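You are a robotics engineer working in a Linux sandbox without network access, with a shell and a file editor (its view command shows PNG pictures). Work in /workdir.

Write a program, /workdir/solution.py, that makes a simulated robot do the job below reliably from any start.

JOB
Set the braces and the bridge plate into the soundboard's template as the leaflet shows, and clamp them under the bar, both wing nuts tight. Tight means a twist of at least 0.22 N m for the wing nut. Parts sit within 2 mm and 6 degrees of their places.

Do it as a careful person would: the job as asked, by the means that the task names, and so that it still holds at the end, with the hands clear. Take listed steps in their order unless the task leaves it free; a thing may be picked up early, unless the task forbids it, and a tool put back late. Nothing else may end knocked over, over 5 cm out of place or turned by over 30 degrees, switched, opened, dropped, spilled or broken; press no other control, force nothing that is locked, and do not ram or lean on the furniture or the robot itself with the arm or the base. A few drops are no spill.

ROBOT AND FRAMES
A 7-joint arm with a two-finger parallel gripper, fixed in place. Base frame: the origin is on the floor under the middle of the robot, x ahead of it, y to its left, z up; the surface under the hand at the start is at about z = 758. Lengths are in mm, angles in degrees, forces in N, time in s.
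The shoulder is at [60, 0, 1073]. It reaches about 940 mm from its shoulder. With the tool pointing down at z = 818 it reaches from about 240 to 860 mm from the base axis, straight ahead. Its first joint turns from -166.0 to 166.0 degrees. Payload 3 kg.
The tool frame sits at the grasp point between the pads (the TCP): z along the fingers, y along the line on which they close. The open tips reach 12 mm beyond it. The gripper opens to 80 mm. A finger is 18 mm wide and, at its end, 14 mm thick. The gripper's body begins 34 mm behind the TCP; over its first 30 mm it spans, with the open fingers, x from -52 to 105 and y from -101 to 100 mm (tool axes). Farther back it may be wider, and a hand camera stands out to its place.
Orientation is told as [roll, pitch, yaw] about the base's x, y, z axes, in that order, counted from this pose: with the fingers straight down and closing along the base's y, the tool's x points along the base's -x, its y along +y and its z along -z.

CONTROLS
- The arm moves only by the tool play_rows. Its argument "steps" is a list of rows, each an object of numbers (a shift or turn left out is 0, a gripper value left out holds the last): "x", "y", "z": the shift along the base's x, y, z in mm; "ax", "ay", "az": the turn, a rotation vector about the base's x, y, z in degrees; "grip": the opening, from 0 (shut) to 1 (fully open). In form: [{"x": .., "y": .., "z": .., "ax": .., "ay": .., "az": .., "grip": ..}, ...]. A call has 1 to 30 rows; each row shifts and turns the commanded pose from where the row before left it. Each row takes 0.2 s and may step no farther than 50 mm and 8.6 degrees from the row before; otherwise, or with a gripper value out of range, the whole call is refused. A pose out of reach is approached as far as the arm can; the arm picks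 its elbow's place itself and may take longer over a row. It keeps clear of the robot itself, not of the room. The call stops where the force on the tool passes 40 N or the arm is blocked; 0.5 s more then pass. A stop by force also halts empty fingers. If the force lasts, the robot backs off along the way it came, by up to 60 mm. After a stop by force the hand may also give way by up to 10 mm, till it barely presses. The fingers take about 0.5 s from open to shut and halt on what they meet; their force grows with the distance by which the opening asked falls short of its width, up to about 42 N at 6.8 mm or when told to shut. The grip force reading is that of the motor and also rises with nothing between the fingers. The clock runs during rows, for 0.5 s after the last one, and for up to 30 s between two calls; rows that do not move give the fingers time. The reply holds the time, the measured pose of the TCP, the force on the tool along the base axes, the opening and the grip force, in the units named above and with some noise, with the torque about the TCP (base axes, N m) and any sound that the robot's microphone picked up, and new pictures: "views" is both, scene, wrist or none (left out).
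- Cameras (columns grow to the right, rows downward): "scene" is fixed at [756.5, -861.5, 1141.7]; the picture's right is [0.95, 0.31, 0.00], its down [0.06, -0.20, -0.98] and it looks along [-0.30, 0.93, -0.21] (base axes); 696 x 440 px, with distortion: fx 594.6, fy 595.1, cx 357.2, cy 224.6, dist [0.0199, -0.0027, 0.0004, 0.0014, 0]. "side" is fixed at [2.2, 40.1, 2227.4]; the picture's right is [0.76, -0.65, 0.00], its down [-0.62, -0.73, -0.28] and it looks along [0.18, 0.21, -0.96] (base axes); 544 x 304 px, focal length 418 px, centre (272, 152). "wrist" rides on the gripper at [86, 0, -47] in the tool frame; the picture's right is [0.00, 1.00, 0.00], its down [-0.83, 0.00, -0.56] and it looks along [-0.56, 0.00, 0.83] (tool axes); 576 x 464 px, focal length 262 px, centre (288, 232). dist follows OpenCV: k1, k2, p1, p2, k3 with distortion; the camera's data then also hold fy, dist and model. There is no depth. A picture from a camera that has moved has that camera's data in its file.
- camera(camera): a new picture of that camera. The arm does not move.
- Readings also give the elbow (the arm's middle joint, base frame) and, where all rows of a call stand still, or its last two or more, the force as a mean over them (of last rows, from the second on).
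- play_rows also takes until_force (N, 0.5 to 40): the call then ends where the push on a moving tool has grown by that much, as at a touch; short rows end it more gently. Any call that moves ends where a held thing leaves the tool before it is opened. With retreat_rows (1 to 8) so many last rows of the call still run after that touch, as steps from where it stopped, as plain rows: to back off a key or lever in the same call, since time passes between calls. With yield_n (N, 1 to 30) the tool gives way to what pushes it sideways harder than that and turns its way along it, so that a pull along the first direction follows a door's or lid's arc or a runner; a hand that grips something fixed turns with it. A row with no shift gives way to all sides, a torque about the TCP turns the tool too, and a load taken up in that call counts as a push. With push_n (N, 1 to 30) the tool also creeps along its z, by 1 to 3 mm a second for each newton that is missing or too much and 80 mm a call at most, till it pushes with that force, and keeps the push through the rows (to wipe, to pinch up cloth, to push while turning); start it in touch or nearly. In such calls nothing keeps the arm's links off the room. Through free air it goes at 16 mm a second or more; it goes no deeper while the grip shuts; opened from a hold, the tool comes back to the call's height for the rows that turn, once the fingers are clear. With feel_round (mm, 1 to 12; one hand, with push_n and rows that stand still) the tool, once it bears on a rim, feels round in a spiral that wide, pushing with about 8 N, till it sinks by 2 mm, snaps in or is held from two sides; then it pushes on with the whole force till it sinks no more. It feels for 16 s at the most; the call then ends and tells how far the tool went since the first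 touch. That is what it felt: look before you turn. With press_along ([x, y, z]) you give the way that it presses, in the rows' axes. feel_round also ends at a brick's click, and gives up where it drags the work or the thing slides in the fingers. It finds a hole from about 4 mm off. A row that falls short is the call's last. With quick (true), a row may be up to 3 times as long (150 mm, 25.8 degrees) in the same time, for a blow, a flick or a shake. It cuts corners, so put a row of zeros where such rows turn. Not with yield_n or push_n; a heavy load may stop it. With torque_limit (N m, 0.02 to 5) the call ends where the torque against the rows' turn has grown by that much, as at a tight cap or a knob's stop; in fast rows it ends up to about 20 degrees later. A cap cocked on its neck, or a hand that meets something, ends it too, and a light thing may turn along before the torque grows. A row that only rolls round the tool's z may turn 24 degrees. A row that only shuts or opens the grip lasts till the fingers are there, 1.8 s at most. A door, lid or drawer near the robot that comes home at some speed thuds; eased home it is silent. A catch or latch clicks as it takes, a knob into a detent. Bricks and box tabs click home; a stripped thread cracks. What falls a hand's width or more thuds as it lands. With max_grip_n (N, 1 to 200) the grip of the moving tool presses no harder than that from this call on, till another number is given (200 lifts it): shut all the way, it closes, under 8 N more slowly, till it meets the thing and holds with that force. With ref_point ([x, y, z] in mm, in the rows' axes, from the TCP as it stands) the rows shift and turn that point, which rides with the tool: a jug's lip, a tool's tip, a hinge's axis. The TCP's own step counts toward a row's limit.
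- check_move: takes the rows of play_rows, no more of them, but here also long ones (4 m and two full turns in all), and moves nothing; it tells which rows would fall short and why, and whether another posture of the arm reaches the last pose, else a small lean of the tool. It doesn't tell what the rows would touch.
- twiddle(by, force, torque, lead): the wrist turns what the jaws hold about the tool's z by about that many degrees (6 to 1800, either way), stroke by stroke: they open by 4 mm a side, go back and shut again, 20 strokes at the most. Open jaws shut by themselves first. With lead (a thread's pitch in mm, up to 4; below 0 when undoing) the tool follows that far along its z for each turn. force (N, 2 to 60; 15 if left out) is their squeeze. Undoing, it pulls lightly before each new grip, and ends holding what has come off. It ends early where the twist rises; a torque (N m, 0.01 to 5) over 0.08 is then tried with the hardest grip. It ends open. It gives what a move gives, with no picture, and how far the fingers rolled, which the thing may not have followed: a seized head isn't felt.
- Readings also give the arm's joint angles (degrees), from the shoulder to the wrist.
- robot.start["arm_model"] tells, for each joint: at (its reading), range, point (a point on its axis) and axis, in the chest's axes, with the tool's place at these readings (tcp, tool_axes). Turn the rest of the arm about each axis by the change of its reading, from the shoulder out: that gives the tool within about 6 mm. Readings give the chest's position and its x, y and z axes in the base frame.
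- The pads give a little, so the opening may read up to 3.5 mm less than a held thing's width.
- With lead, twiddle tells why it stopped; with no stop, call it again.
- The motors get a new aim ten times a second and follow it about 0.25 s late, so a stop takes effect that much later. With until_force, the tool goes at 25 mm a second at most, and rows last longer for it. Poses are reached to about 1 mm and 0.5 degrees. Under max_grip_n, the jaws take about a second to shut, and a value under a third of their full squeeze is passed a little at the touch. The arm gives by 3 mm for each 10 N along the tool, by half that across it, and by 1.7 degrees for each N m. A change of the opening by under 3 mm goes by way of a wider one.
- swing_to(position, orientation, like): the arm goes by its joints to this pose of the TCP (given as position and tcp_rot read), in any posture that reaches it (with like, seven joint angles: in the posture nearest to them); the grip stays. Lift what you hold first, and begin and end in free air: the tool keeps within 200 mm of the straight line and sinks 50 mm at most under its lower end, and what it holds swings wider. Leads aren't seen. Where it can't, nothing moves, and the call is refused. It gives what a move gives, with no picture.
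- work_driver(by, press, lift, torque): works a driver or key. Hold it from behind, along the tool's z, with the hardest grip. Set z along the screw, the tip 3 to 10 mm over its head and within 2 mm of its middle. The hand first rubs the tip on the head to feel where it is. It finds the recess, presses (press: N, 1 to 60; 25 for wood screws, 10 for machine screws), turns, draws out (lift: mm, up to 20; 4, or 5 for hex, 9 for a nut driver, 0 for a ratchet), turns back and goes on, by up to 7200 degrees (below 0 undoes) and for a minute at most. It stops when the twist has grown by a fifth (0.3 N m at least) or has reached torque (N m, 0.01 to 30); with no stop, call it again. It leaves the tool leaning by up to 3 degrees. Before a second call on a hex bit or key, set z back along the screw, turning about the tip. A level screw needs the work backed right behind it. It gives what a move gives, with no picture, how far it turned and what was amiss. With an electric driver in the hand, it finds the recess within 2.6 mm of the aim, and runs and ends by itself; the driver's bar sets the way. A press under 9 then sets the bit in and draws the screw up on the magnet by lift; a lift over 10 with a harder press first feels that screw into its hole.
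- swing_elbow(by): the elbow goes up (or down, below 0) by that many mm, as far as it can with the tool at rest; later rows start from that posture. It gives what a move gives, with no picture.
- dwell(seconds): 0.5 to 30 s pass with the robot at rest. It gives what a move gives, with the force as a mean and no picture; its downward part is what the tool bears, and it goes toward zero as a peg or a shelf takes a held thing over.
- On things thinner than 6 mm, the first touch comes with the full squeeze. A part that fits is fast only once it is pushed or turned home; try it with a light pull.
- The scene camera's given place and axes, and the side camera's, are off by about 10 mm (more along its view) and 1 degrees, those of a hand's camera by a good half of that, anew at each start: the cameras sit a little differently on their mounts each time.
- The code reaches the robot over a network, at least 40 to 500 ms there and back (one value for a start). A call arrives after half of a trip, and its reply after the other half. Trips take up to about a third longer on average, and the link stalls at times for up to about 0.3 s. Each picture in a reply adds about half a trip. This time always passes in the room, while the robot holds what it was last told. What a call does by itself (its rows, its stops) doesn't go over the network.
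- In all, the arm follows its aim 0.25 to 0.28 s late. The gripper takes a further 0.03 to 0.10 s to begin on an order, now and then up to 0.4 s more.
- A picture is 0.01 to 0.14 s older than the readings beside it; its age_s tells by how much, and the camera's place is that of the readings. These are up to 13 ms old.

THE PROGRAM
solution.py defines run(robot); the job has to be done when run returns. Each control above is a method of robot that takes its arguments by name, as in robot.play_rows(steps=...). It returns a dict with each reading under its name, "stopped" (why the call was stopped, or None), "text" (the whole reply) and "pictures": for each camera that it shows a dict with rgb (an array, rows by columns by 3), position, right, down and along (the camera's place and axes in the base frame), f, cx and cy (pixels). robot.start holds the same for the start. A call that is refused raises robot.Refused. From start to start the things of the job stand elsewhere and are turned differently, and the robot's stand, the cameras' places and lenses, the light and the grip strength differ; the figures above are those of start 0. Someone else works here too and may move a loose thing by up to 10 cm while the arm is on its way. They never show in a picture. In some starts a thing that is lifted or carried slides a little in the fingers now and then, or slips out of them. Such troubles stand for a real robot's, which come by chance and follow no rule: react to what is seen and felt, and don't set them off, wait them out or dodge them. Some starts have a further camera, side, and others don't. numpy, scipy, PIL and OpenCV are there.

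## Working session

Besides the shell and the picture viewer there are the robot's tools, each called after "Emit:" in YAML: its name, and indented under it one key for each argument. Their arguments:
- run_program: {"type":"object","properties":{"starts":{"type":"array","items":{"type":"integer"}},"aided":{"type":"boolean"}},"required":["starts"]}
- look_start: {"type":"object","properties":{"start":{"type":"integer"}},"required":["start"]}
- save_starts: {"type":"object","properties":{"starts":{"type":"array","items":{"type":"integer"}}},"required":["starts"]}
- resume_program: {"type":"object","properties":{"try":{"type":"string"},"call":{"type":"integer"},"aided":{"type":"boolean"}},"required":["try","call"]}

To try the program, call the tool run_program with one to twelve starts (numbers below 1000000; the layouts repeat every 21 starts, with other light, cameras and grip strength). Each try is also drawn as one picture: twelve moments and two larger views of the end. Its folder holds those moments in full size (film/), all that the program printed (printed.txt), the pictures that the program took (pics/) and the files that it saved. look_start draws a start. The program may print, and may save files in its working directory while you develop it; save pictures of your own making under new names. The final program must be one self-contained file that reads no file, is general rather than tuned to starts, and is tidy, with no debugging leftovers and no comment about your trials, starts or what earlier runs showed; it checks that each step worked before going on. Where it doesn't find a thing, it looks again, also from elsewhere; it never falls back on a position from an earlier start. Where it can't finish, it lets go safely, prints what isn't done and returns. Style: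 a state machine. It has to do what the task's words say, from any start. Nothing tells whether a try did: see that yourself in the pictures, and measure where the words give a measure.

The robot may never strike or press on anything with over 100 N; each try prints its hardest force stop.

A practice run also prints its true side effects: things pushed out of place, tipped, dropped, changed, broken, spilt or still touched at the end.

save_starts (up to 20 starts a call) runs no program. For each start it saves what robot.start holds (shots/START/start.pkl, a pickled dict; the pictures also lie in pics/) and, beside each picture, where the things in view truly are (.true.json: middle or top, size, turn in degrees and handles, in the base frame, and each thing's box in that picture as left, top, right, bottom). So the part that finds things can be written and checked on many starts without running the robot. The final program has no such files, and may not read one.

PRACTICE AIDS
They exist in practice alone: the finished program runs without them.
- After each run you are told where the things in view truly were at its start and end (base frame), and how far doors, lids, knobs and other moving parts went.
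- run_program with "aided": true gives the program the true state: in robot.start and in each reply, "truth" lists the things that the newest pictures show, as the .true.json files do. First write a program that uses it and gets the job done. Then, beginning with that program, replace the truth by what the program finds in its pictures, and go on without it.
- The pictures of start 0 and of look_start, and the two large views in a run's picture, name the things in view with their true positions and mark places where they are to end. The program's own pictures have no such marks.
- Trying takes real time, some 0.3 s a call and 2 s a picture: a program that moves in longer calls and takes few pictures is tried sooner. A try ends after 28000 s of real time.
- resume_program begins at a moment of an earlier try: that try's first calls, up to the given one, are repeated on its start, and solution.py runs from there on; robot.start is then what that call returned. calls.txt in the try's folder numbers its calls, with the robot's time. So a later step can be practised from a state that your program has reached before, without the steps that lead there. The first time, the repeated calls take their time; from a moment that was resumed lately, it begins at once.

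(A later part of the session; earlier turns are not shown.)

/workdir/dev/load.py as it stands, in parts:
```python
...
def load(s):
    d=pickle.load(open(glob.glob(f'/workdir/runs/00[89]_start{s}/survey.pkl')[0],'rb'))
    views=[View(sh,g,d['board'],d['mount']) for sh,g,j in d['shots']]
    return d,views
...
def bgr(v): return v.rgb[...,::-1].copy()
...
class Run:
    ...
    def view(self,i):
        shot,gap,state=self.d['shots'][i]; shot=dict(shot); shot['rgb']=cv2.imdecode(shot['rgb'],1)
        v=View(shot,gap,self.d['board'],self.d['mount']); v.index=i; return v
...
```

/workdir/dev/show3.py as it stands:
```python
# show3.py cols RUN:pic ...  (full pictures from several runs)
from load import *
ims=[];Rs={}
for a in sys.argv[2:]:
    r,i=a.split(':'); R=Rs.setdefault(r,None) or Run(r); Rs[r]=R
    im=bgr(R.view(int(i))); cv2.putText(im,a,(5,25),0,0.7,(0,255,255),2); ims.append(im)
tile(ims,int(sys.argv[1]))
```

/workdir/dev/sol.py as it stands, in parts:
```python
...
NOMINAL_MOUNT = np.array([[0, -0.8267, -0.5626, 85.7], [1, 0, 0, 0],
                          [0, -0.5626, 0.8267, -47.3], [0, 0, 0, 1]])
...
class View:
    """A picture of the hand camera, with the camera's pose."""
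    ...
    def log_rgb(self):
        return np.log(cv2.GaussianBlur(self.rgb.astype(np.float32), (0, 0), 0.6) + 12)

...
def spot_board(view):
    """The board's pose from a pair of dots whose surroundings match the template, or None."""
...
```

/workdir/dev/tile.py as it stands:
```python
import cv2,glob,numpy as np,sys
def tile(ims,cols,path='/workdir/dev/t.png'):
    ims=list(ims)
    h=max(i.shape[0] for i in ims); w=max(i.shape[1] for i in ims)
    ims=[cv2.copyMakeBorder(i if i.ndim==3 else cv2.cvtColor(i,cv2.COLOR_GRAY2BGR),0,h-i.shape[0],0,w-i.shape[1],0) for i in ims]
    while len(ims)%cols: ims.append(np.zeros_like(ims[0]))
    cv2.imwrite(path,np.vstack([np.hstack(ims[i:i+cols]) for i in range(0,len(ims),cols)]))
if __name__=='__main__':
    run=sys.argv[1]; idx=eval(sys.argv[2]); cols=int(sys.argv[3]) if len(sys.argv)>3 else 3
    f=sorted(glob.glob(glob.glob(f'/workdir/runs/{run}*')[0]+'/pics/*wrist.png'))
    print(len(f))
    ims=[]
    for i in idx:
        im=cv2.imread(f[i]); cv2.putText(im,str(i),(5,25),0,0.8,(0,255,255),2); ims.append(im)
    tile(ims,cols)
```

```bash
cd /workdir && cat dev/src/20_view.py | sed -n 1,130p; grep -h "loose" runs/033_start{26,27,30}/log.txt | cut -c1-420
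```

```text
# ---------------------------------------------------------------------------- pictures

class View:
    """A picture of the hand camera, with the camera's pose."""

    def __init__(self, shot, gap, board, mount):
        self.rgb = np.ascontiguousarray(shot['rgb'])
        self.focal = np.array([shot['f'], shot.get('fy', shot['f'])], float)
        self.centre = np.array([shot['cx'], shot['cy']], float) - 0.5
        self.lens = np.c_[np.r_[np.diag(self.focal), [[0, 0]]], np.r_[self.centre, 1]]
        if np.any(shot.get('dist', 0)):
            self.rgb = cv2.undistort(self.rgb, self.lens, np.array(shot['dist'], float))
        reported = np.eye(4)
        axes = np.c_[shot['right'], shot['down'], shot['along']]
        reported[:3, :3] = Rotation.from_matrix(axes).as_matrix()
        reported[:3, 3] = shot['position']
        self.tool_in_base = reported @ inv(NOMINAL_MOUNT)
        self.gap = gap
        self.locate(board, mount)

    def locate(self, board, mount):
        self.tool = inv(board) @ self.tool_in_base
        self.camera = self.tool @ mount
        self.eye = self.camera[:3, 3]
        for name in ('open_area', 'fixture', 'tint', 'bare'):
            self.__dict__.pop(name, None)

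    def project(self, points):
        local = (np.asarray(points, float) - self.eye) @ self.camera[:3, :3]
        return local[..., :2] / np.maximum(local[..., 2:], 1e-3) * self.focal + self.centre

    def ground(self, pixel, z):
        """The point at height z that a pixel shows."""
        ray = self.camera[:3, :3] @ np.r_[(pixel - self.centre) / self.focal, 1]
        return self.eye + ray * (z - self.eye[2]) / min(ray[2], -1e-3)

    def silhouette(self, point_sets, grow=0):
        """The mask of the convex hulls of some sets of points."""
        mask = np.zeros(self.rgb.shape[:2], np.uint8)
        for points in point_sets:
            depth = (points - self.eye) @ self.camera[:3, 2]
            if depth.max() < 10:
                continue
            near, far = points[depth < 10], points[depth >= 10]
            cuts = [a + (b - a) * (10 - da) / (db - da) for a, da in zip(near, depth[depth < 10])
                    for b, db in zip(far, depth[depth >= 10])]
            pixels = self.project(np.array([*far, *cuts]))
            hull = cv2.convexHull(np.round(pixels * 8).astype(np.int32))
            cv2.fillConvexPoly(mask, hull, 1, shift=3)
        return grown(mask, grow)

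    @cached_property
    def open_area(self):
        """The pixels that the hand itself does not cover."""
        blocks = finger_blocks(self.gap) + [lattice((-32, 32), (-100, 100), (-60, -34), 200)]
        area = ~self.silhouette([apply(self.tool, block) for block in blocks], 3)
        area[:3] = area[-3:] = area[:, :3] = area[:, -3:] = False
        return area

    @cached_property
    def lab(self):
        return cv2.cvtColor(self.rgb.astype(np.float32) / 255, cv2.COLOR_RGB2Lab)

    @cached_property
    def log_rgb(self):
        return np.log(cv2.GaussianBlur(self.rgb.astype(np.float32), (0, 0), 0.6) + 12)

    @cached_property
    def fixture(self):
        """The pixels of the work board and its studs."""
        return self.silhouette([solid.corners for solid in FIXTURE], 2)

    @cached_property
    def tint(self):
        """How much redder, and how much bluer, each pixel is than the green bench."""
        chroma = self.log_rgb[..., [0, 2]] - self.log_rgb[..., [1]]
        bench = self.silhouette([lattice((-540, 540), (-220, 260), (0, 0), 2000)])
        samples = chroma[bench & self.open_area & ~self.fixture]
        if len(samples) < 500:
            return np.ones_like(chroma)
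        tone = np.median(samples[samples[:, 0] <= np.median(samples[:, 0])], axis=0)
        return chroma - np.median(samples[norm(samples - tone, axis=1) < 0.08], axis=0)

    @cached_property
    def bare(self):
        """The pixels that show the bare bench."""
        green = (np.abs(self.tint[..., 0]) < 0.075) & (np.abs(self.tint[..., 1]) < 0.1)
        light = self.log_rgb[..., 1]
        usual = (cv2.blur(light * green, (15, 15)) /
                 np.maximum(cv2.blur(green.astype(np.float32), (15, 15)), 1e-3))
        return green & (np.abs(light - usual) < 0.2)

    def shows(self, points, area=None):
        return sample(self.open_area if area is None else area, self.project(points))


def grown(mask, radius):
    """A mask dilated by a radius in pixels, or eroded if the radius is negative."""
    kernel = cv2.getStructuringElement(cv2.MORPH_ELLIPSE, (2 * abs(radius) + 1,) * 2)
    return (cv2.dilate if radius >= 0 else cv2.erode)(mask.astype(np.uint8), kernel).astype(bool)


def sample(image, pixels):
    """The image's values at the nearest pixels; zero outside of it."""
    columns, rows = np.moveaxis(np.round(np.clip(pixels, -1, 1e4)).astype(int), -1, 0)
    inside = (columns >= 0) & (columns < image.shape[1]) & (rows >= 0) & (rows < image.shape[0])
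    values = image[rows * inside, columns * inside]
    values[~inside] = 0
    return values


def find_edges(view, pixels, normals, reach, brighter=False):
    """Looks for an edge along each normal. Returns its pixel and its strength (0: none)."""
    offsets = np.arange(-reach - 2, reach + 2.01, 0.25)
    along = normals[:, ::-1] * [1, -1]
    line = pixels[:, None] + normals[:, None] * offsets[:, None]
    spots = np.stack([line + side * along[:, None] for side in (-0.7, 0.7)])
    spots = np.moveaxis(spots[..., ::-1], -1, 0)
    slopes = []
    for channel, weight in enumerate((1,) if brighter else (1, 2, 2)):
        profile = map_coordinates(view.lab[..., channel], spots, order=1, mode='nearest').mean(0)
        slopes.append(4 * weight * gaussian_filter1d(profile, 2.5, axis=1, order=1))
    slope = slopes[0] if brighter else norm(slopes, axis=0)
    middle = slope[:, 8:-8]
    peaks = (middle >= slope[:, 7:-9]) & (middle > slope[:, 9:-7]) & (middle > 0)
    merit = peaks * np.sqrt(np.abs(middle)) * np.exp(-0.5 * (offsets[8:-8] / reach) ** 2)
    best, rows = merit.argmax(1) + 8, np.arange(len(pixels))
    before, at, after = (slope[rows, best + k] for k in (-1, 0, 1))
    fine = np.clip(0.5 * (before - after) / np.minimum(before - 2 * at + after, -1e-6), -1, 1)
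    found = pixels + normals * (offsets[best] + 0.25 * fine)[:, None]
   loose [('wing n', 278, 47, 0, 0), ('wing n', 403, -217, 0, 28), ('flat n', 396, -128, 0, 48), ('short ', 384, 143, 0, 50), ('blue-m', -320, -10, 0, 90), ('finger', 482, 14, 0, -19), ('bridge', 373, -44, 14, 3), ('finger', 336, 25, 0, -5), ('long t', -414, -135, 0, -77), ('finger', 501, -99, 0, 29), ('clamp ', 121, -177, 0, -5), ('finger', 495, -52, 0, 5), ('wide s', -360, -131, 0, 85), ('red-ma', -277, 177, 0, 83)
   loose [('wing n', 403, -217, 0, 28), ('clamp ', 121, -177, 0, -5), ('wing n', 278, 47, 0, -5), ('finger', 519, 8, 0, 12), ('flat n', 396, -128, 0, 48), ('wide s', -360, -131, 0, 85)] cpu 9
   loose [('wing n', 380, 63, 0, 144), ('short ', 304, -163, 0, 45), ('finger', 511, -132, 0, 45), ('finger', 368, -83, 0, -18), ('finger', 219, -199, 0, 46), ('long t', -458, -89, 0, -43), ('wide s', -374, 20, 0, 88), ('finger', 86, -200, 0, 61), ('red-ma', -295, 8, 0, 92), ('wing n', 272, 31, 0, 6), ('blue-m', -340, -21, 0, -88)] cpu 45
   loose [('wing n', 380, 63, 0, 144), ('wide s', -374, 20, 0, 88), ('finger', 368, -83, 0, -18), ('finger', 220, -199, 0, 46), ('finger', 511, -132, 0, 45), ('finger', 86, -200, 0, -119), ('wing n', 273, 31, 0, 5), ('long t', -458, -89, 0, -43), ('red-ma', -295, 8, 0, 92), ('blue-m', -340, -21, 0, -88), ('bridge', 360, 134, 14, 26), ('short ', 304, -163, 0, 45)] cpu 12
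   loose [('wing n', 379, 63, 0, 144), ('wing n', 273, 31, 0, 16), ('wide s', -374, 20, 0, 88)] cpu 45
   loose [('clamp ', -159, -196, 0, -5), ('wing n', 273, 31, 0, 6), ('wing n', 379, 63, 0, 145)] cpu 8
   loose [('wing n', 452, -179, 0, 164), ('long t', -418, -136, 0, 83), ('clamp ', 39, -183, 0, 3), ('red-ma', -282, -65, 0, -85), ('finger', 238, 41, 0, 72), ('blue-m', -323, -78, 0, 92), ('finger', 191, 205, 0, 51), ('short ', 301, -28, 0, -81), ('wide s', -374, 4, 0, 91), ('finger', 388, -175, 0, 2), ('wing n', 508, -5, 0, 23), ('bridge', 338, 120, 14, 10), ('finger', 247, -110, 0, 47)] cpu 13
   loose [('wing n', 452, -180, 0, 164), ('wide s', -374, 4, 0, -89), ('clamp ', 39, -183, 0, 3), ('wing n', 508, -5, 0, 23)] cpu 46
```

```bash
cd /workdir/dev && python3 show3.py 3 033_start27:6 033_start27:7 033_start27:8 033_start27:9 033_start30:7 033_start30:8; awk '{gsub(/[\[\],]/,""); if ($5>60 || $5<-60) print}' ../runs/033_start26/joints.txt | head -20
```

```text
626.1 take -75.3 -42.1 100.1 166.5 84.7 41.6 -140.3 84.1 236.3 1299.9 348.6 -1.5 808.1 85.6
628.9 take -89.4 -8.5 104.0 171.0 49.7 10.9 -120.0 138.1 66.4 1382.7 349.0 -1.3 808.3 85.5
630.4 take -89.4 -8.5 104.0 171.0 49.7 10.9 -120.0 138.1 66.4 1382.7 349.0 -1.3 808.3 85.5
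631.9 take -118.6 -16.9 138.3 164.7 77.0 11.5 -141.2 181.6 105.9 1359.9 348.1 0.4 777.5 85.5
633.0 take -118.7 -16.9 138.1 164.7 76.9 11.6 -141.5 179.1 105.4 1358.0 348.5 -1.2 777.5 85.5
634.6 take -121.7 -23.5 142.8 160.9 89.4 14.0 -151.4 198.2 134.1 1337.2 348.6 -0.3 757.1 85.5
635.8 take -121.4 -22.9 142.4 161.3 88.3 13.8 -150.6 198.5 129.6 1340.6 348.2 -0.3 758.8 85.5
637.0 take -121.6 -22.8 142.4 161.2 89.3 13.9 -151.6 199.4 128.2 1340.7 348.2 -0.5 758.8 85.5
637.9 take -117.7 -19.6 138.1 163.4 83.1 13.2 -146.3 183.7 120.7 1349.8 347.2 -0.4 771.2 85.5
643.0 carry -104.2 -28.3 123.7 138.5 45.8 33.5 -107.4 174.0 166.8 1333.5 523.0 119.6 834.2 89.8
645.9 seat -134.8 -17.4 151.9 140.4 19.5 25.4 -89.9 199.5 89.8 1353.2 525.9 119.9 832.3 90.3
647.0 seat -132.3 -17.9 149.7 140.4 21.4 25.5 -91.1 203.5 95.5 1350.2 524.8 120.8 831.7 90.3
650.1 seat -123.8 -22.7 142.8 139.3 31.8 25.6 -98.1 204.6 123.8 1337.3 524.5 120.7 817.1 90.2
658.3 seat -126.0 -26.5 145.8 138.0 37.3 24.2 -101.5 217.1 139.2 1323.6 525.4 119.2 795.2 89.4
659.5 check_seated -126.1 -26.5 145.8 138.0 37.3 24.2 -101.6 217.1 139.2 1323.6 525.5 119.2 795.1 89.5
660.9 check_seated -120.1 -21.0 138.2 139.2 30.0 28.1 -96.4 194.7 119.3 1345.6 527.6 119.3 834.2 89.5
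664.0 check_seated -120.9 -16.9 130.8 131.0 20.0 39.4 -94.6 188.5 92.3 1358.9 580.8 86.4 905.8 89.9
666.4 check_seated -136.5 -13.2 146.2 131.5 11.6 38.0 -88.7 193.0 65.0 1365.9 580.8 86.5 905.7 89.9
669.1 check_seated -128.7 5.6 140.3 152.1 -5.8 32.3 -73.8 121.8 -10.6 1393.2 470.9 91.9 906.6 90.4
671.3 check_seated -128.7 5.6 140.3 152.0 -5.8 32.3 -73.8 121.8 -10.6 1393.2 471.1 91.9 906.7 90.4
```

View /workdir/dev/t.png

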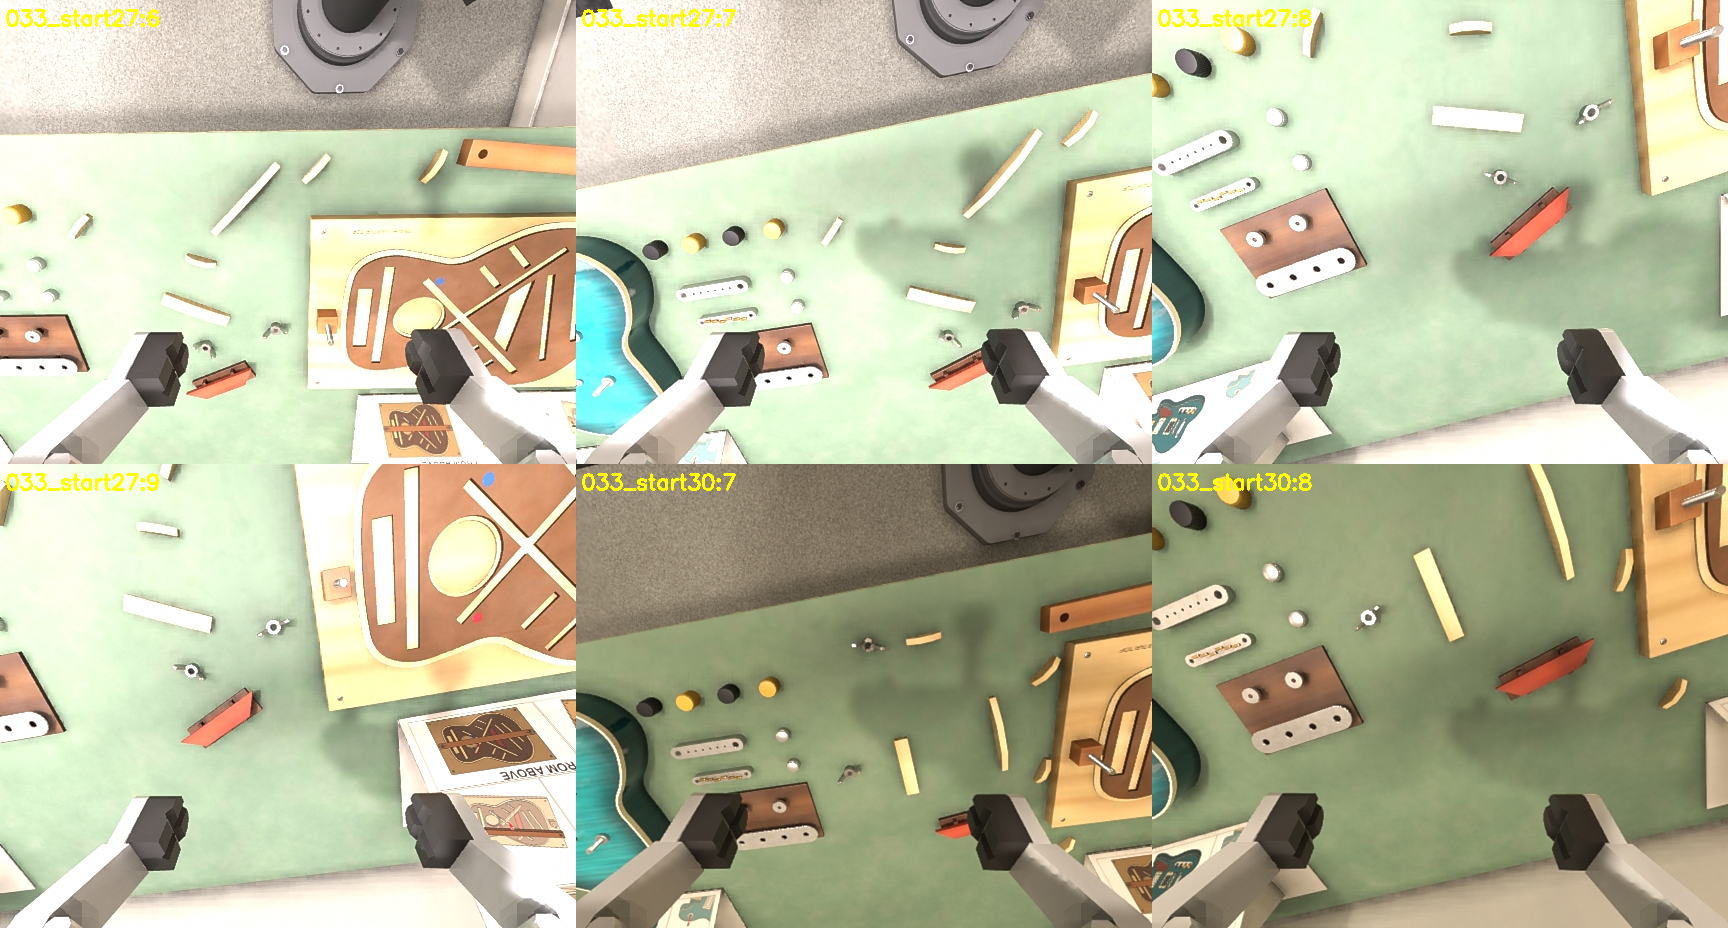

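Emit:
save_starts:
  starts: [100,101,102,103,104,105,106,107,108,109,110,111,112,113,114,115,116,117,118,119]

```text
shots/100: start.pkl, pics/000_scene.true.json, pics/000_wrist.true.json, pics/000_side.true.json
shots/101: start.pkl, pics/000_scene.true.json, pics/000_wrist.true.json, pics/000_side.true.json
shots/102: start.pkl, pics/000_scene.true.json, pics/000_wrist.true.json, pics/000_side.true.json
shots/103: start.pkl, pics/000_scene.true.json, pics/000_wrist.true.json, pics/000_side.true.json
shots/104: start.pkl, pics/000_scene.true.json, pics/000_wrist.true.json, pics/000_side.true.json
shots/105: start.pkl, pics/000_scene.true.json, pics/000_wrist.true.json, pics/000_side.true.json
shots/106: start.pkl, pics/000_scene.true.json, pics/000_wrist.true.json, pics/000_side.true.json
shots/107: start.pkl, pics/000_scene.true.json, pics/000_wrist.true.json, pics/000_side.true.json
shots/108: start.pkl, pics/000_scene.true.json, pics/000_wrist.true.json, pics/000_side.true.json
shots/109: start.pkl, pics/000_scene.true.json, pics/000_wrist.true.json, pics/000_side.true.json
shots/110: start.pkl, pics/000_scene.true.json, pics/000_wrist.true.json, pics/000_side.true.json
shots/111: start.pkl, pics/000_scene.true.json, pics/000_wrist.true.json, pics/000_side.true.json
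shots/112: start.pkl, pics/000_scene.true.json, pics/000_wrist.true.json, pics/000_side.true.json
shots/113: start.pkl, pics/000_scene.true.json, pics/000_wrist.true.json, pics/000_side.true.json
shots/114: start.pkl, pics/000_scene.true.json, pics/000_wrist.true.json, pics/000_side.true.json
shots/115: start.pkl, pics/000_scene.true.json, pics/000_wrist.true.json, pics/000_side.true.json
shots/116: start.pkl, pics/000_scene.true.json, pics/000_wrist.true.json, pics/000_side.true.json
shots/117: start.pkl, pics/000_scene.true.json, pics/000_wrist.true.json, pics/000_side.true.json
shots/118: start.pkl, pics/000_scene.true.json, pics/000_wrist.true.json, pics/000_side.true.json
shots/119: start.pkl, pics/000_scene.true.json, pics/000_wrist.true.json, pics/000_side.true.json
```

```bash
cd /workdir && sed -n 130,240p dev/src/20_view.py; cat dev/tail_survey.py dev/a.py
```

```text
    found = pixels + normals * (offsets[best] + 0.25 * fine)[:, None]
    return found, np.where(merit.max(1) > 0, at, 0)


def image_normals(view, points, tangents, inward):
    """Unit normals of projected edges, on the side where the inward vectors point."""
    pixels = view.project(points)
    along = view.project(points + 0.1 * tangents) - pixels
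    normals = along[:, ::-1] * [-1, 1] / np.maximum(norm(along, axis=1, keepdims=True), 1e-9)
    side = np.sum(normals * (view.project(points + 0.1 * inward) - pixels), axis=1)
    return pixels, normals * np.where(side < 0, -1, 1)[:, None]


# ---------------------------------------------------------------------------- the template

def coloured_spots(view, colour):
    """Pixels of small spots that are redder or bluer than what lies round them."""
    red, green, blue = np.moveaxis(view.log_rgb, -1, 0)
    tint = red - green if colour == 'red' else blue - red
    kernel = cv2.getStructuringElement(cv2.MORPH_RECT, (31, 31))
    excess = cv2.morphologyEx(tint, cv2.MORPH_TOPHAT, kernel)
    strong = (excess > 0.3) & (tint > (0.5 if colour == 'red' else 0.05)) & view.open_area
    strong &= view.lab[..., 0] > 18
    count, _, stats, centres = cv2.connectedComponentsWithStats(strong.astype(np.uint8))
    return [centres[i] for i in range(1, count)
            if 8 <= stats[i, 4] <= 700 and max(stats[i, 2:4]) <= 2.5 * min(stats[i, 2:4])]


def slot_rims():
    """Points along the slots' outlines, with tangents and normals that point into the slots."""
    points, tangents = [], []
    for kind, seat in SLOTS:
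        outline = (plate_outline(SLOT_PLAY) if kind is PLATE else
                   rectangle(kind.length + 2 * SLOT_PLAY, kind.width + 2 * SLOT_PLAY))
        outline = apply(seat, at_height(outline, 0))
        for a, b in zip(outline, np.roll(outline, -1, 0)):
            length = norm(b - a)
            margin = 2.5 if length < 20 else 6
            for s in np.linspace(margin, length - margin, max(2, int(length / 6))):
                points.append(a + (b - a) * s / length)
                tangents.append((b - a) / length)
    points, tangents = np.array(points), np.array(tangents)
    keep = norm(points[:, :2] - CROSSING, axis=1) > 13
    return points[keep], tangents[keep], np.cross([0, 0, 1], tangents[keep])


def match_template(view, reach):
    """Finds the borders of the slots' pale floors. Returns points, normals, pixels and a share."""
    points, tangents, inward = slot_rims()
    wall_seen = np.sum((view.eye - points) * inward, axis=1) > 0
    points[:, 2] = np.where(wall_seen, SLOT_FLOOR, TEMPLATE_TOP)
    seen = view.shows(points)
    pixels, normals = image_normals(view, points[seen], tangents[seen], inward[seen])
    found, strength = find_edges(view, pixels, normals, reach, brighter=True)
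    good = strength > 4
    return points[seen][good], normals[good], found[good], good.sum() / max(seen.sum(), 100)


def spot_board(view):
    """The board's pose from a pair of dots whose surroundings match the template, or None."""
    best, best_share = None, 0.45
    for red, blue in product(coloured_spots(view, 'red'), coloured_spots(view, 'blue')):
        drop = 100 * norm(DOTS['red'] - DOTS['blue']) / max(
            norm(view.ground(red, view.eye[2] - 100) - view.ground(blue, view.eye[2] - 100)), 1e-3)
        if not 680 < view.eye[2] - drop < 850:
            continue
        a, b = (view.ground(pixel, view.eye[2] - drop) for pixel in (red, blue))
        board = pose(*a, bearing(a - b) - 90) @ pose(*-DOTS['red'])
        view.locate(board, NOMINAL_MOUNT)
        share = match_template(view, 2.5)[3]
        view.locate(np.eye(4), NOMINAL_MOUNT)
        if share > best_share:
            best, best_share = board, share
    return best


def calibrate(views, board):
    """Finds the board's pose and the camera's true mount from several views of the template."""
    def unpack(x):
        return board @ pose(*x[:4]), NOMINAL_MOUNT @ motion(x[4:])

    def misfit(x, matches):
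        new_board, mount = unpack(x)
        errors = [x[4:] / [300, 300, 300, 30, 30, 30]]
        for view, points, normals, pixels in matches:
            view.locate(new_board, mount)
            errors.append(np.sum((view.project(points) - pixels) * normals, axis=1))
        return np.concatenate(errors)

    matches = []
    for view, (colour, dot) in product(views, DOTS.items()):
        expected = view.project(dot)
        spot = min(coloured_spots(view, colour), key=lambda p: norm(p - expected), default=None)
        if spot is not None and norm(spot - expected) < 70:
            matches.append((view, np.array([dot, dot]), np.eye(2), np.array([spot, spot])))
    if len(matches) < 6:
        raise Trouble('the dots on the template are not seen')
    x = least_squares(misfit, np.zeros(10), args=(matches,), loss='soft_l1').x
    for reach in (3, 2, 1.5):
        for view in views:
            view.locate(*unpack(x))
        matches = [(view, *match_template(view, reach)[:3]) for view in views]
        x = least_squares(misfit, x, args=(matches,), loss='cauchy', f_scale=0.3).x
    errors = np.abs(misfit(x, matches))
    if np.sum(errors < 0.6) < 100 * len(views):
        raise Trouble('the template does not match the pictures')
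    return unpack(x)


import pickle,time
REACH=705
def within_reach(tool, shoulder):
    while stretch(tool, shoulder) > REACH:
        back = (shoulder - tool[:3, 3]) * [1, 1, 0]
        tool = pose(*back / norm(back) * 10) @ tool
    return tool
def run(robot):
    arm=Arm(robot); shots=[]
    def look():
        v=arm.look(); shots.append((arm.reading['pictures']['wrist'],arm.gap,arm.reading['joint angles'])); return v
    board=spot_board(arm.first_view); print('first',board is not None)
    az0=bearing(arm.tool[:3,3]-arm.shoulder)
    for d in (0,35,-35,70,-70):
        if board is not None: break
        p=arm.shoulder+apply(pose(yaw=az0+d),(420,0,0)); arm.follow(arc(arm.aim,hand_pose(*p,az0+d,10),arm.shoulder))
        board=spot_board(arm.look()); print(d,board is not None)
    arm.adopt(board,NOMINAL_MOUNT); views=[]
    for p in [(0,-40,250,90,15),(-30,-20,170,170,10),(40,0,140,90,28),(40,-70,130,90,-10),(100,-20,170,10,10)]:
        arm.follow(arc(arm.aim,within_reach(hand_pose(*p),arm.shoulder),arm.shoulder)); views.append(look())
    t=time.time(); arm.adopt(*calibrate(views,board)); print(time.time()-t,step_between(NOMINAL_MOUNT,arm.mount).round(2),arm.board[:3,3].round(2),round(bearing(arm.board[:3,0]),2))
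    for p in [(250,-170,250,90,12),(460,-170,250,80,12),(450,60,250,70,12),(260,70,250,80,12),(-240,-150,250,90,12),(-400,-150,250,105,12),(-330,40,250,110,12)]:
        arm.follow(arc(arm.aim,within_reach(hand_pose(*p),arm.shoulder),arm.shoulder)); look()
    pickle.dump(dict(shots=shots,board=arm.board,mount=arm.mount,shoulder=arm.shoulder),open('survey.pkl','wb'))
    if 0: print(robot.check_move(steps=[{'x':0.,'z':-250.},{'y':400.}]))
from load import *
import time
WANT=[k for k,_ in SLOTS]+[CLAMP,NUT,NUT]
for s in map(int,sys.argv[1:]):
    d,vs=load(s); vs=vs[-12:]
    t=time.time(); B=Bench(vs); B.update(vs,WANT); th=B.loose
    tr=truth(s,d['board'])
    print(s,f'{time.time()-t:.1f}s n',len(th))
    for n,p,y,size in tr:
        if n not in KN: continue
        x=min([x for x in th if x.kind.name==n],key=lambda x:norm(x.pose[:2,3]-p[:2]),default=None)
        if x is None or norm(x.pose[:2,3]-p[:2])>10: print('   MISSING',n,p.round(0)); continue
        e=x.pose[:2,3]-p[:2]; ey=wrap(2*(bearing(x.pose[:3,0])-y-(90 if x.kind is PLATE else 0)))/2
        if norm(e)>2.2 or abs(ey)>3: print('   ',n,p[:2].round(0),e.round(1),round(ey,1))
    pickle.dump((B.fixed,B.clutter,B.surface,B.region,[(x.kind.name,x.pose) for x in th],d['shoulder']),open(f'/tmp/bench{s}.pkl','wb'))
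```

Emit:
save_starts:
  starts: [120,121,122,123,124,125,126,127,128,129,130,131,132,133,134,135,136,137,138,139]

```text
shots/120: start.pkl, pics/000_scene.true.json, pics/000_wrist.true.json, pics/000_side.true.json
shots/121: start.pkl, pics/000_scene.true.json, pics/000_wrist.true.json, pics/000_side.true.json
shots/122: start.pkl, pics/000_scene.true.json, pics/000_wrist.true.json, pics/000_side.true.json
shots/123: start.pkl, pics/000_scene.true.json, pics/000_wrist.true.json, pics/000_side.true.json
shots/124: start.pkl, pics/000_scene.true.json, pics/000_wrist.true.json, pics/000_side.true.json
shots/125: start.pkl, pics/000_scene.true.json, pics/000_wrist.true.json, pics/000_side.true.json
shots/126: start.pkl, pics/000_scene.true.json, pics/000_wrist.true.json, pics/000_side.true.json
shots/127: start.pkl, pics/000_scene.true.json, pics/000_wrist.true.json, pics/000_side.true.json
shots/128: start.pkl, pics/000_scene.true.json, pics/000_wrist.true.json, pics/000_side.true.json
shots/129: start.pkl, pics/000_scene.true.json, pics/000_wrist.true.json, pics/000_side.true.json
shots/130: start.pkl, pics/000_scene.true.json, pics/000_wrist.true.json, pics/000_side.true.json
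shots/131: start.pkl, pics/000_scene.true.json, pics/000_wrist.true.json, pics/000_side.true.json
shots/132: start.pkl, pics/000_scene.true.json, pics/000_wrist.true.json, pics/000_side.true.json
shots/133: start.pkl, pics/000_scene.true.json, pics/000_wrist.true.json, pics/000_side.true.json
shots/134: start.pkl, pics/000_scene.true.json, pics/000_wrist.true.json, pics/000_side.true.json
shots/135: start.pkl, pics/000_scene.true.json, pics/000_wrist.true.json, pics/000_side.true.json
shots/136: start.pkl, pics/000_scene.true.json, pics/000_wrist.true.json, pics/000_side.true.json
shots/137: start.pkl, pics/000_scene.true.json, pics/000_wrist.true.json, pics/000_side.true.json
shots/138: start.pkl, pics/000_scene.true.json, pics/000_wrist.true.json, pics/000_side.true.json
shots/139: start.pkl, pics/000_scene.true.json, pics/000_wrist.true.json, pics/000_side.true.json
```

Emit:
save_starts:
  starts: [140,141,142,143,144,145,146,147,148,149,150,151,152,153,154,155,156,157,158,159]

```text
shots/140: start.pkl, pics/000_scene.true.json, pics/000_wrist.true.json, pics/000_side.true.json
shots/141: start.pkl, pics/000_scene.true.json, pics/000_wrist.true.json, pics/000_side.true.json
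shots/142: start.pkl, pics/000_scene.true.json, pics/000_wrist.true.json, pics/000_side.true.json
shots/143: start.pkl, pics/000_scene.true.json, pics/000_wrist.true.json, pics/000_side.true.json
shots/144: start.pkl, pics/000_scene.true.json, pics/000_wrist.true.json, pics/000_side.true.json
shots/145: start.pkl, pics/000_scene.true.json, pics/000_wrist.true.json, pics/000_side.true.json
shots/146: start.pkl, pics/000_scene.true.json, pics/000_wrist.true.json, pics/000_side.true.json
shots/147: start.pkl, pics/000_scene.true.json, pics/000_wrist.true.json, pics/000_side.true.json
shots/148: start.pkl, pics/000_scene.true.json, pics/000_wrist.true.json, pics/000_side.true.json
shots/149: start.pkl, pics/000_scene.true.json, pics/000_wrist.true.json, pics/000_side.true.json
shots/150: start.pkl, pics/000_scene.true.json, pics/000_wrist.true.json, pics/000_side.true.json
shots/151: start.pkl, pics/000_scene.true.json, pics/000_wrist.true.json, pics/000_side.true.json
shots/152: start.pkl, pics/000_scene.true.json, pics/000_wrist.true.json, pics/000_side.true.json
shots/153: start.pkl, pics/000_scene.true.json, pics/000_wrist.true.json, pics/000_side.true.json
shots/154: start.pkl, pics/000_scene.true.json, pics/000_wrist.true.json, pics/000_side.true.json
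shots/155: start.pkl, pics/000_scene.true.json, pics/000_wrist.true.json, pics/000_side.true.json
shots/156: start.pkl, pics/000_scene.true.json, pics/000_wrist.true.json, pics/000_side.true.json
shots/157: start.pkl, pics/000_scene.true.json, pics/000_wrist.true.json, pics/000_side.true.json
shots/158: start.pkl, pics/000_scene.true.json, pics/000_wrist.true.json, pics/000_side.true.json
shots/159: start.pkl, pics/000_scene.true.json, pics/000_wrist.true.json, pics/000_side.true.json
```

Emit:
save_starts:
  starts: [160,161,162,163,164,165,166,167,168,169,170,171,172,173,174,175,176,177,178,179]

```text
shots/160: start.pkl, pics/000_scene.true.json, pics/000_wrist.true.json, pics/000_side.true.json
shots/161: start.pkl, pics/000_scene.true.json, pics/000_wrist.true.json, pics/000_side.true.json
shots/162: start.pkl, pics/000_scene.true.json, pics/000_wrist.true.json, pics/000_side.true.json
shots/163: start.pkl, pics/000_scene.true.json, pics/000_wrist.true.json, pics/000_side.true.json
shots/164: start.pkl, pics/000_scene.true.json, pics/000_wrist.true.json, pics/000_side.true.json
shots/165: start.pkl, pics/000_scene.true.json, pics/000_wrist.true.json, pics/000_side.true.json
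shots/166: start.pkl, pics/000_scene.true.json, pics/000_wrist.true.json, pics/000_side.true.json
shots/167: start.pkl, pics/000_scene.true.json, pics/000_wrist.true.json, pics/000_side.true.json
shots/168: start.pkl, pics/000_scene.true.json, pics/000_wrist.true.json, pics/000_side.true.json
shots/169: start.pkl, pics/000_scene.true.json, pics/000_wrist.true.json, pics/000_side.true.json
shots/170: start.pkl, pics/000_scene.true.json, pics/000_wrist.true.json, pics/000_side.true.json
shots/171: start.pkl, pics/000_scene.true.json, pics/000_wrist.true.json, pics/000_side.true.json
shots/172: start.pkl, pics/000_scene.true.json, pics/000_wrist.true.json, pics/000_side.true.json
shots/173: start.pkl, pics/000_scene.true.json, pics/000_wrist.true.json, pics/000_side.true.json
shots/174: start.pkl, pics/000_scene.true.json, pics/000_wrist.true.json, pics/000_side.true.json
shots/175: start.pkl, pics/000_scene.true.json, pics/000_wrist.true.json, pics/000_side.true.json
shots/176: start.pkl, pics/000_scene.true.json, pics/000_wrist.true.json, pics/000_side.true.json
shots/177: start.pkl, pics/000_scene.true.json, pics/000_wrist.true.json, pics/000_side.true.json
shots/178: start.pkl, pics/000_scene.true.json, pics/000_wrist.true.json, pics/000_side.true.json
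shots/179: start.pkl, pics/000_scene.true.json, pics/000_wrist.true.json, pics/000_side.true.json
```

Emit:
save_starts:
  starts: [180,181,182,183,184,185,186,187,188,189,190,191,192,193,194,195,196,197,198,199]

```text
shots/180: start.pkl, pics/000_scene.true.json, pics/000_wrist.true.json, pics/000_side.true.json
shots/181: start.pkl, pics/000_scene.true.json, pics/000_wrist.true.json, pics/000_side.true.json
shots/182: start.pkl, pics/000_scene.true.json, pics/000_wrist.true.json, pics/000_side.true.json
shots/183: start.pkl, pics/000_scene.true.json, pics/000_wrist.true.json, pics/000_side.true.json
shots/184: start.pkl, pics/000_scene.true.json, pics/000_wrist.true.json, pics/000_side.true.json
shots/185: start.pkl, pics/000_scene.true.json, pics/000_wrist.true.json, pics/000_side.true.json
shots/186: start.pkl, pics/000_scene.true.json, pics/000_wrist.true.json, pics/000_side.true.json
shots/187: start.pkl, pics/000_scene.true.json, pics/000_wrist.true.json, pics/000_side.true.json
shots/188: start.pkl, pics/000_scene.true.json, pics/000_wrist.true.json, pics/000_side.true.json
shots/189: start.pkl, pics/000_scene.true.json, pics/000_wrist.true.json, pics/000_side.true.json
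shots/190: start.pkl, pics/000_scene.true.json, pics/000_wrist.true.json, pics/000_side.true.json
shots/191: start.pkl, pics/000_scene.true.json, pics/000_wrist.true.json, pics/000_side.true.json
shots/192: start.pkl, pics/000_scene.true.json, pics/000_wrist.true.json, pics/000_side.true.json
shots/193: start.pkl, pics/000_scene.true.json, pics/000_wrist.true.json, pics/000_side.true.json
shots/194: start.pkl, pics/000_scene.true.json, pics/000_wrist.true.json, pics/000_side.true.json
shots/195: start.pkl, pics/000_scene.true.json, pics/000_wrist.true.json, pics/000_side.true.json
shots/196: start.pkl, pics/000_scene.true.json, pics/000_wrist.true.json, pics/000_side.true.json
shots/197: start.pkl, pics/000_scene.true.json, pics/000_wrist.true.json, pics/000_side.true.json
shots/198: start.pkl, pics/000_scene.true.json, pics/000_wrist.true.json, pics/000_side.true.json
shots/199: start.pkl, pics/000_scene.true.json, pics/000_wrist.true.json, pics/000_side.true.json
```

```bash
cd /workdir/dev && cat > h.py <<'E'
from load import *
rows=[];ims={}
for s in list(range(21))+list(range(100,200)):
    try: d=pickle.load(open(f'/workdir/shots/{s}/start.pkl','rb'))
    except Exception: continue
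    sh=d['pictures']['wrist']; v=View(sh,80,np.eye(4),NOMINAL_MOUNT); b=spot_board(v)
    rgb=v.rgb.astype(float); ch=v.log_rgb[...,0]-v.log_rgb[...,1]
    g=(ch<np.percentile(ch,15))&v.open_area
    med=np.median(rgb[g],axis=0)
    gray=rgb.mean(2); noise=np.median(np.abs(gray-cv2.GaussianBlur(gray,(0,0),1.5))[g])
    rows.append((med[1],s,med,(rgb.max(2)>250).mean(),noise,b is not None,sh['f'],sh.get('dist'))); ims[s]=bgr(v)
rows.sort(key=lambda r:r[0])
print(' '.join(f'{r[1]}:{r[0]:.0f}/{r[3]:.2f}/{r[4]:.1f}{"" if r[5] else "!"}' for r in rows))
print(min(r[6] for r in rows),max(r[6] for r in rows),{str(r[7]) for r in rows})
pick=[r[1] for r in rows[:8]+rows[-16:]]
out=[]
for s in pick:
    im=cv2.resize(ims[s],(288,232),interpolation=cv2.INTER_AREA); cv2.putText(im,str(s),(5,20),0,0.7,(255,0,255),2); out.append(im)
tile(out,6)
E
python3 h.py
```

```text
134:86/0.00/0.5 114:98/0.00/0.5! 116:98/0.00/0.5 127:99/0.00/0.6 104:104/0.00/0.6! 121:104/0.00/0.5 157:104/0.00/0.5 187:106/0.00/0.5 125:107/0.00/0.6 148:107/0.00/0.5 179:107/0.00/0.5 180:107/0.00/0.5 185:108/0.02/0.5 194:110/0.00/0.5 110:111/0.03/0.5 4:112/0.00/0.6 6:112/0.00/0.5 191:116/0.00/0.5 167:117/0.01/0.6 17:118/0.00/0.5 106:119/0.00/0.6 150:119/0.00/0.5 0:120/0.00/0.6 147:120/0.00/0.7! 162:120/0.00/0.6! 141:121/0.00/0.7 154:122/0.00/0.6 118:123/0.00/0.6 136:124/0.03/0.6 166:124/0.03/0.6 102:125/0.00/0.5 105:125/0.00/0.7 140:125/0.01/0.6 164:125/0.00/0.7 192:125/0.00/0.6 132:126/0.00/0.5 170:126/0.00/0.5 171:126/0.00/0.5 161:127/0.01/0.6 193:127/0.02/0.6 113:129/0.00/0.7 198:129/0.00/0.6 1:130/0.02/0.7 7:130/0.00/0.5 115:130/0.00/0.7 122:130/0.01/0.5 109:131/0.00/0.7 190:131/0.00/0.7 129:132/0.02/0.6! 135:132/0.00/0.6 156:132/0.00/0.7 20:133/0.00/0.7! 112:133/0.00/0.7 123:133/0.00/0.5 169:133/0.00/0.6! 172:133/0.00/0.6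 151:134/0.00/0.7 133:135/0.01/0.6 146:135/0.00/0.6 197:135/0.00/0.8 130:136/0.04/0.6! 153:136/0.00/0.6 11:137/0.00/0.6 101:137/0.00/0.5 5:138/0.00/0.5 131:138/0.01/0.6 183:139/0.03/0.8 199:139/0.00/0.6 119:140/0.01/0.7 155:140/0.00/0.6 182:140/0.01/0.9 128:141/0.05/0.6 178:142/0.02/0.7! 195:142/0.00/0.5 16:143/0.01/0.6! 103:143/0.00/0.6 173:143/0.00/0.6 2:144/0.06/0.6 13:144/0.03/0.6! 108:144/0.00/0.6 152:144/0.03/0.6 176:144/0.03/0.6 143:145/0.00/0.7 124:146/0.02/0.6 144:146/0.02/0.6 189:146/0.01/0.6! 107:147/0.01/0.6 137:148/0.02/0.6 139:149/0.00/0.7 10:150/0.02/0.8 142:150/0.02/0.8 174:150/0.00/0.6 181:150/0.01/0.7 196:150/0.02/0.6 120:151/0.00/0.6 138:151/0.06/1.1 186:151/0.01/0.6 126:152/0.02/0.7 168:152/0.01/0.7! 158:154/0.03/0.6 188:155/0.12/0.6 8:156/0.02/0.8 117:158/0.03/1.0! 160:158/0.04/0.7 3:159/0.00/0.8! 100:159/0.08/0.6 14:163/0.06/0.8 111:164/0.06/0.6 12:165/0.08/0.6 18:165/0.08/0.6 177:165/0.07/0.7 159:170/0.08/0.8 19:171/0.07/0.7 184:171/0.12/0.7 163:172/0.11/0.9 145:174/0.01/0.6 15:175/0.05/0.7 175:181/0.00/0.8! 9:182/0.09/0.7 149:184/0.09/0.6 165:196/0.17/0.7
261.7 261.7 {'None'}
```

View /workdir/dev/t.png

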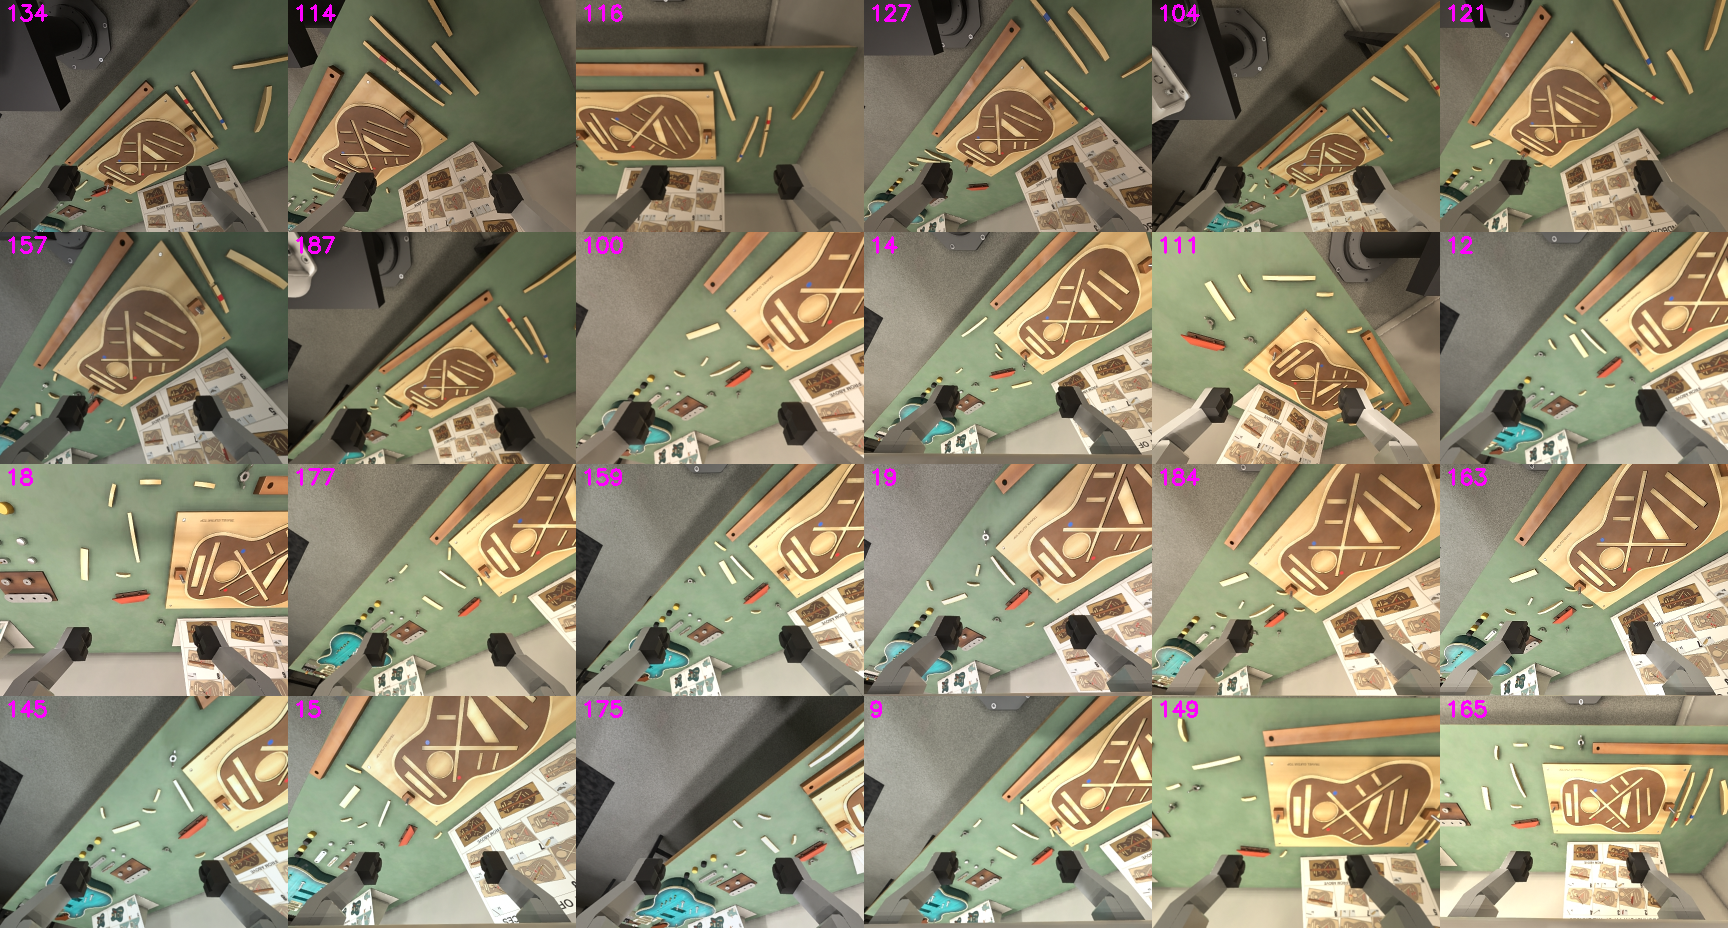

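```bash
cd /workdir/dev && python3 - <<'E'
from load import *
for n in ('033_start27','033_start30','033_start21','033_start26','033_start29'):
    R=Run(n); print(n,[int(R.view(i).rgb.mean()) for i in range(0,14)],[int(R.view(i).rgb.mean()) for i in range(14,len(R.d['shots']),8)])
for s in range(21):
    d,vs=load(s); print(s,[int(v.rgb.mean()) for v in vs[-12:][::2]],end='; ')
print()
print([ (s,int(pickle.load(open(f'/workdir/shots/{s}/start.pkl','rb'))['pictures']['wrist']['rgb'].mean())) for s in range(21)])
R=Run('033_start27')
tile([cv2.resize(bgr(R.view(i)),(384,310),interpolation=cv2.INTER_AREA) for i in (0,1,3,10,11,27,28,52)],4)
E
cat ../runs/033_start27/pics/*wrist.json 2>/dev/null | head -c 700
```

```text
033_start27 [187, 196, 180, 195, 192, 199, 200, 203, 201, 205, 165, 175, 164, 198] [197, 161, 149, 170, 176, 188, 190, 182, 168, 197]
033_start30 [109, 123, 128, 129, 134, 119, 117, 122, 133, 140, 111, 106, 111, 114] [112, 92, 102, 120, 118, 137, 119, 128, 113]
033_start21 [144, 118, 123, 120, 116, 111, 108, 113, 120, 123, 98, 95, 99, 99] [114, 86, 109, 111, 111, 100]
033_start26 [118, 114, 124, 113, 109, 111, 114, 108, 122, 118, 92, 97, 89, 102] [101, 82, 107, 95, 116, 112, 92]
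033_start29 [128, 144, 131, 131, 131, 120, 134, 128, 141, 157, 103, 119, 107, 129] [116, 99, 116, 115, 123, 112]
0 [112, 101, 102, 104, 115, 84]; 1 [114, 114, 119, 118, 117, 89]; 2 [142, 127, 124, 120, 135, 113]; 3 [129, 127, 134, 115, 138, 105]; 4 [106, 98, 97, 92, 107, 89]; 5 [117, 106, 116, 111, 117, 92]; 6 [101, 96, 89, 93, 96, 80]; 7 [120, 118, 108, 103, 121, 95]; 8 [124, 120, 134, 118, 130, 99]; 9 [153, 150, 130, 141, 141, 113]; 10 [120, 105, 110, 106, 123, 90]; 11 [116, 114, 114, 116, 121, 94]; 12 [128, 132, 132, 121, 146, 98]; 13 [113, 112, 105, 104, 114, 99]; 14 [132, 132, 121, 127, 138, 113]; 15 [142, 130, 128, 128, 140, 121]; 16 [108, 112, 113, 112, 130, 89]; 17 [103, 87, 102, 95, 102, 82]; 18 [129, 132, 125, 114, 135, 103]; 19 [148, 144, 146, 129, 141, 116]; 20 [112, 117, 99, 96, 116, 87]; 
[(0, 102), (1, 116), (2, 128), (3, 115), (4, 94), (5, 120), (6, 102), (7, 106), (8, 131), (9, 147), (10, 116), (11, 114), (12, 134), (13, 117), (14, 137), (15, 155), (16, 119), (17, 99), (18, 147), (19, 148), (20, 102)]
{"position": [146.3, -413.3, 1064.3], "right": [0.0004, 1.0, 0.001], "down": [0.8264, -0.0009, 0.563], "along": [0.563, 0.0007, -0.8264], "f": 261.7, "cx": 288.0, "cy": 232.0, "age_s": 0.045}{"position": [377.2, -275.5, 1064.3], "right": [0.6933, 0.7206, -0.0004], "down": [0.6814, -0.6556, 0.3255], "along": [0.2343, -0.2259, -0.9455], "f": 261.7, "cx": 288.0, "cy": 232.0, "age_s": 0.024}{"position": [399.6, -361.4, 977.5], "right": [-0.5891, 0.8081, 0.0014], "down": [0.7368, 0.5364, 0.4116], "along": [0.3318, 0.2436, -0.9113], "f": 261.7, "cx": 288.0, "cy": 232.0, "age_s": 0.027}{"position": [389.1, -343.6, 968.4], "right": [0.69, 0.7238, 0.0001], "down": [0.7195, -0.6859, 0.1084], "along": 
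```

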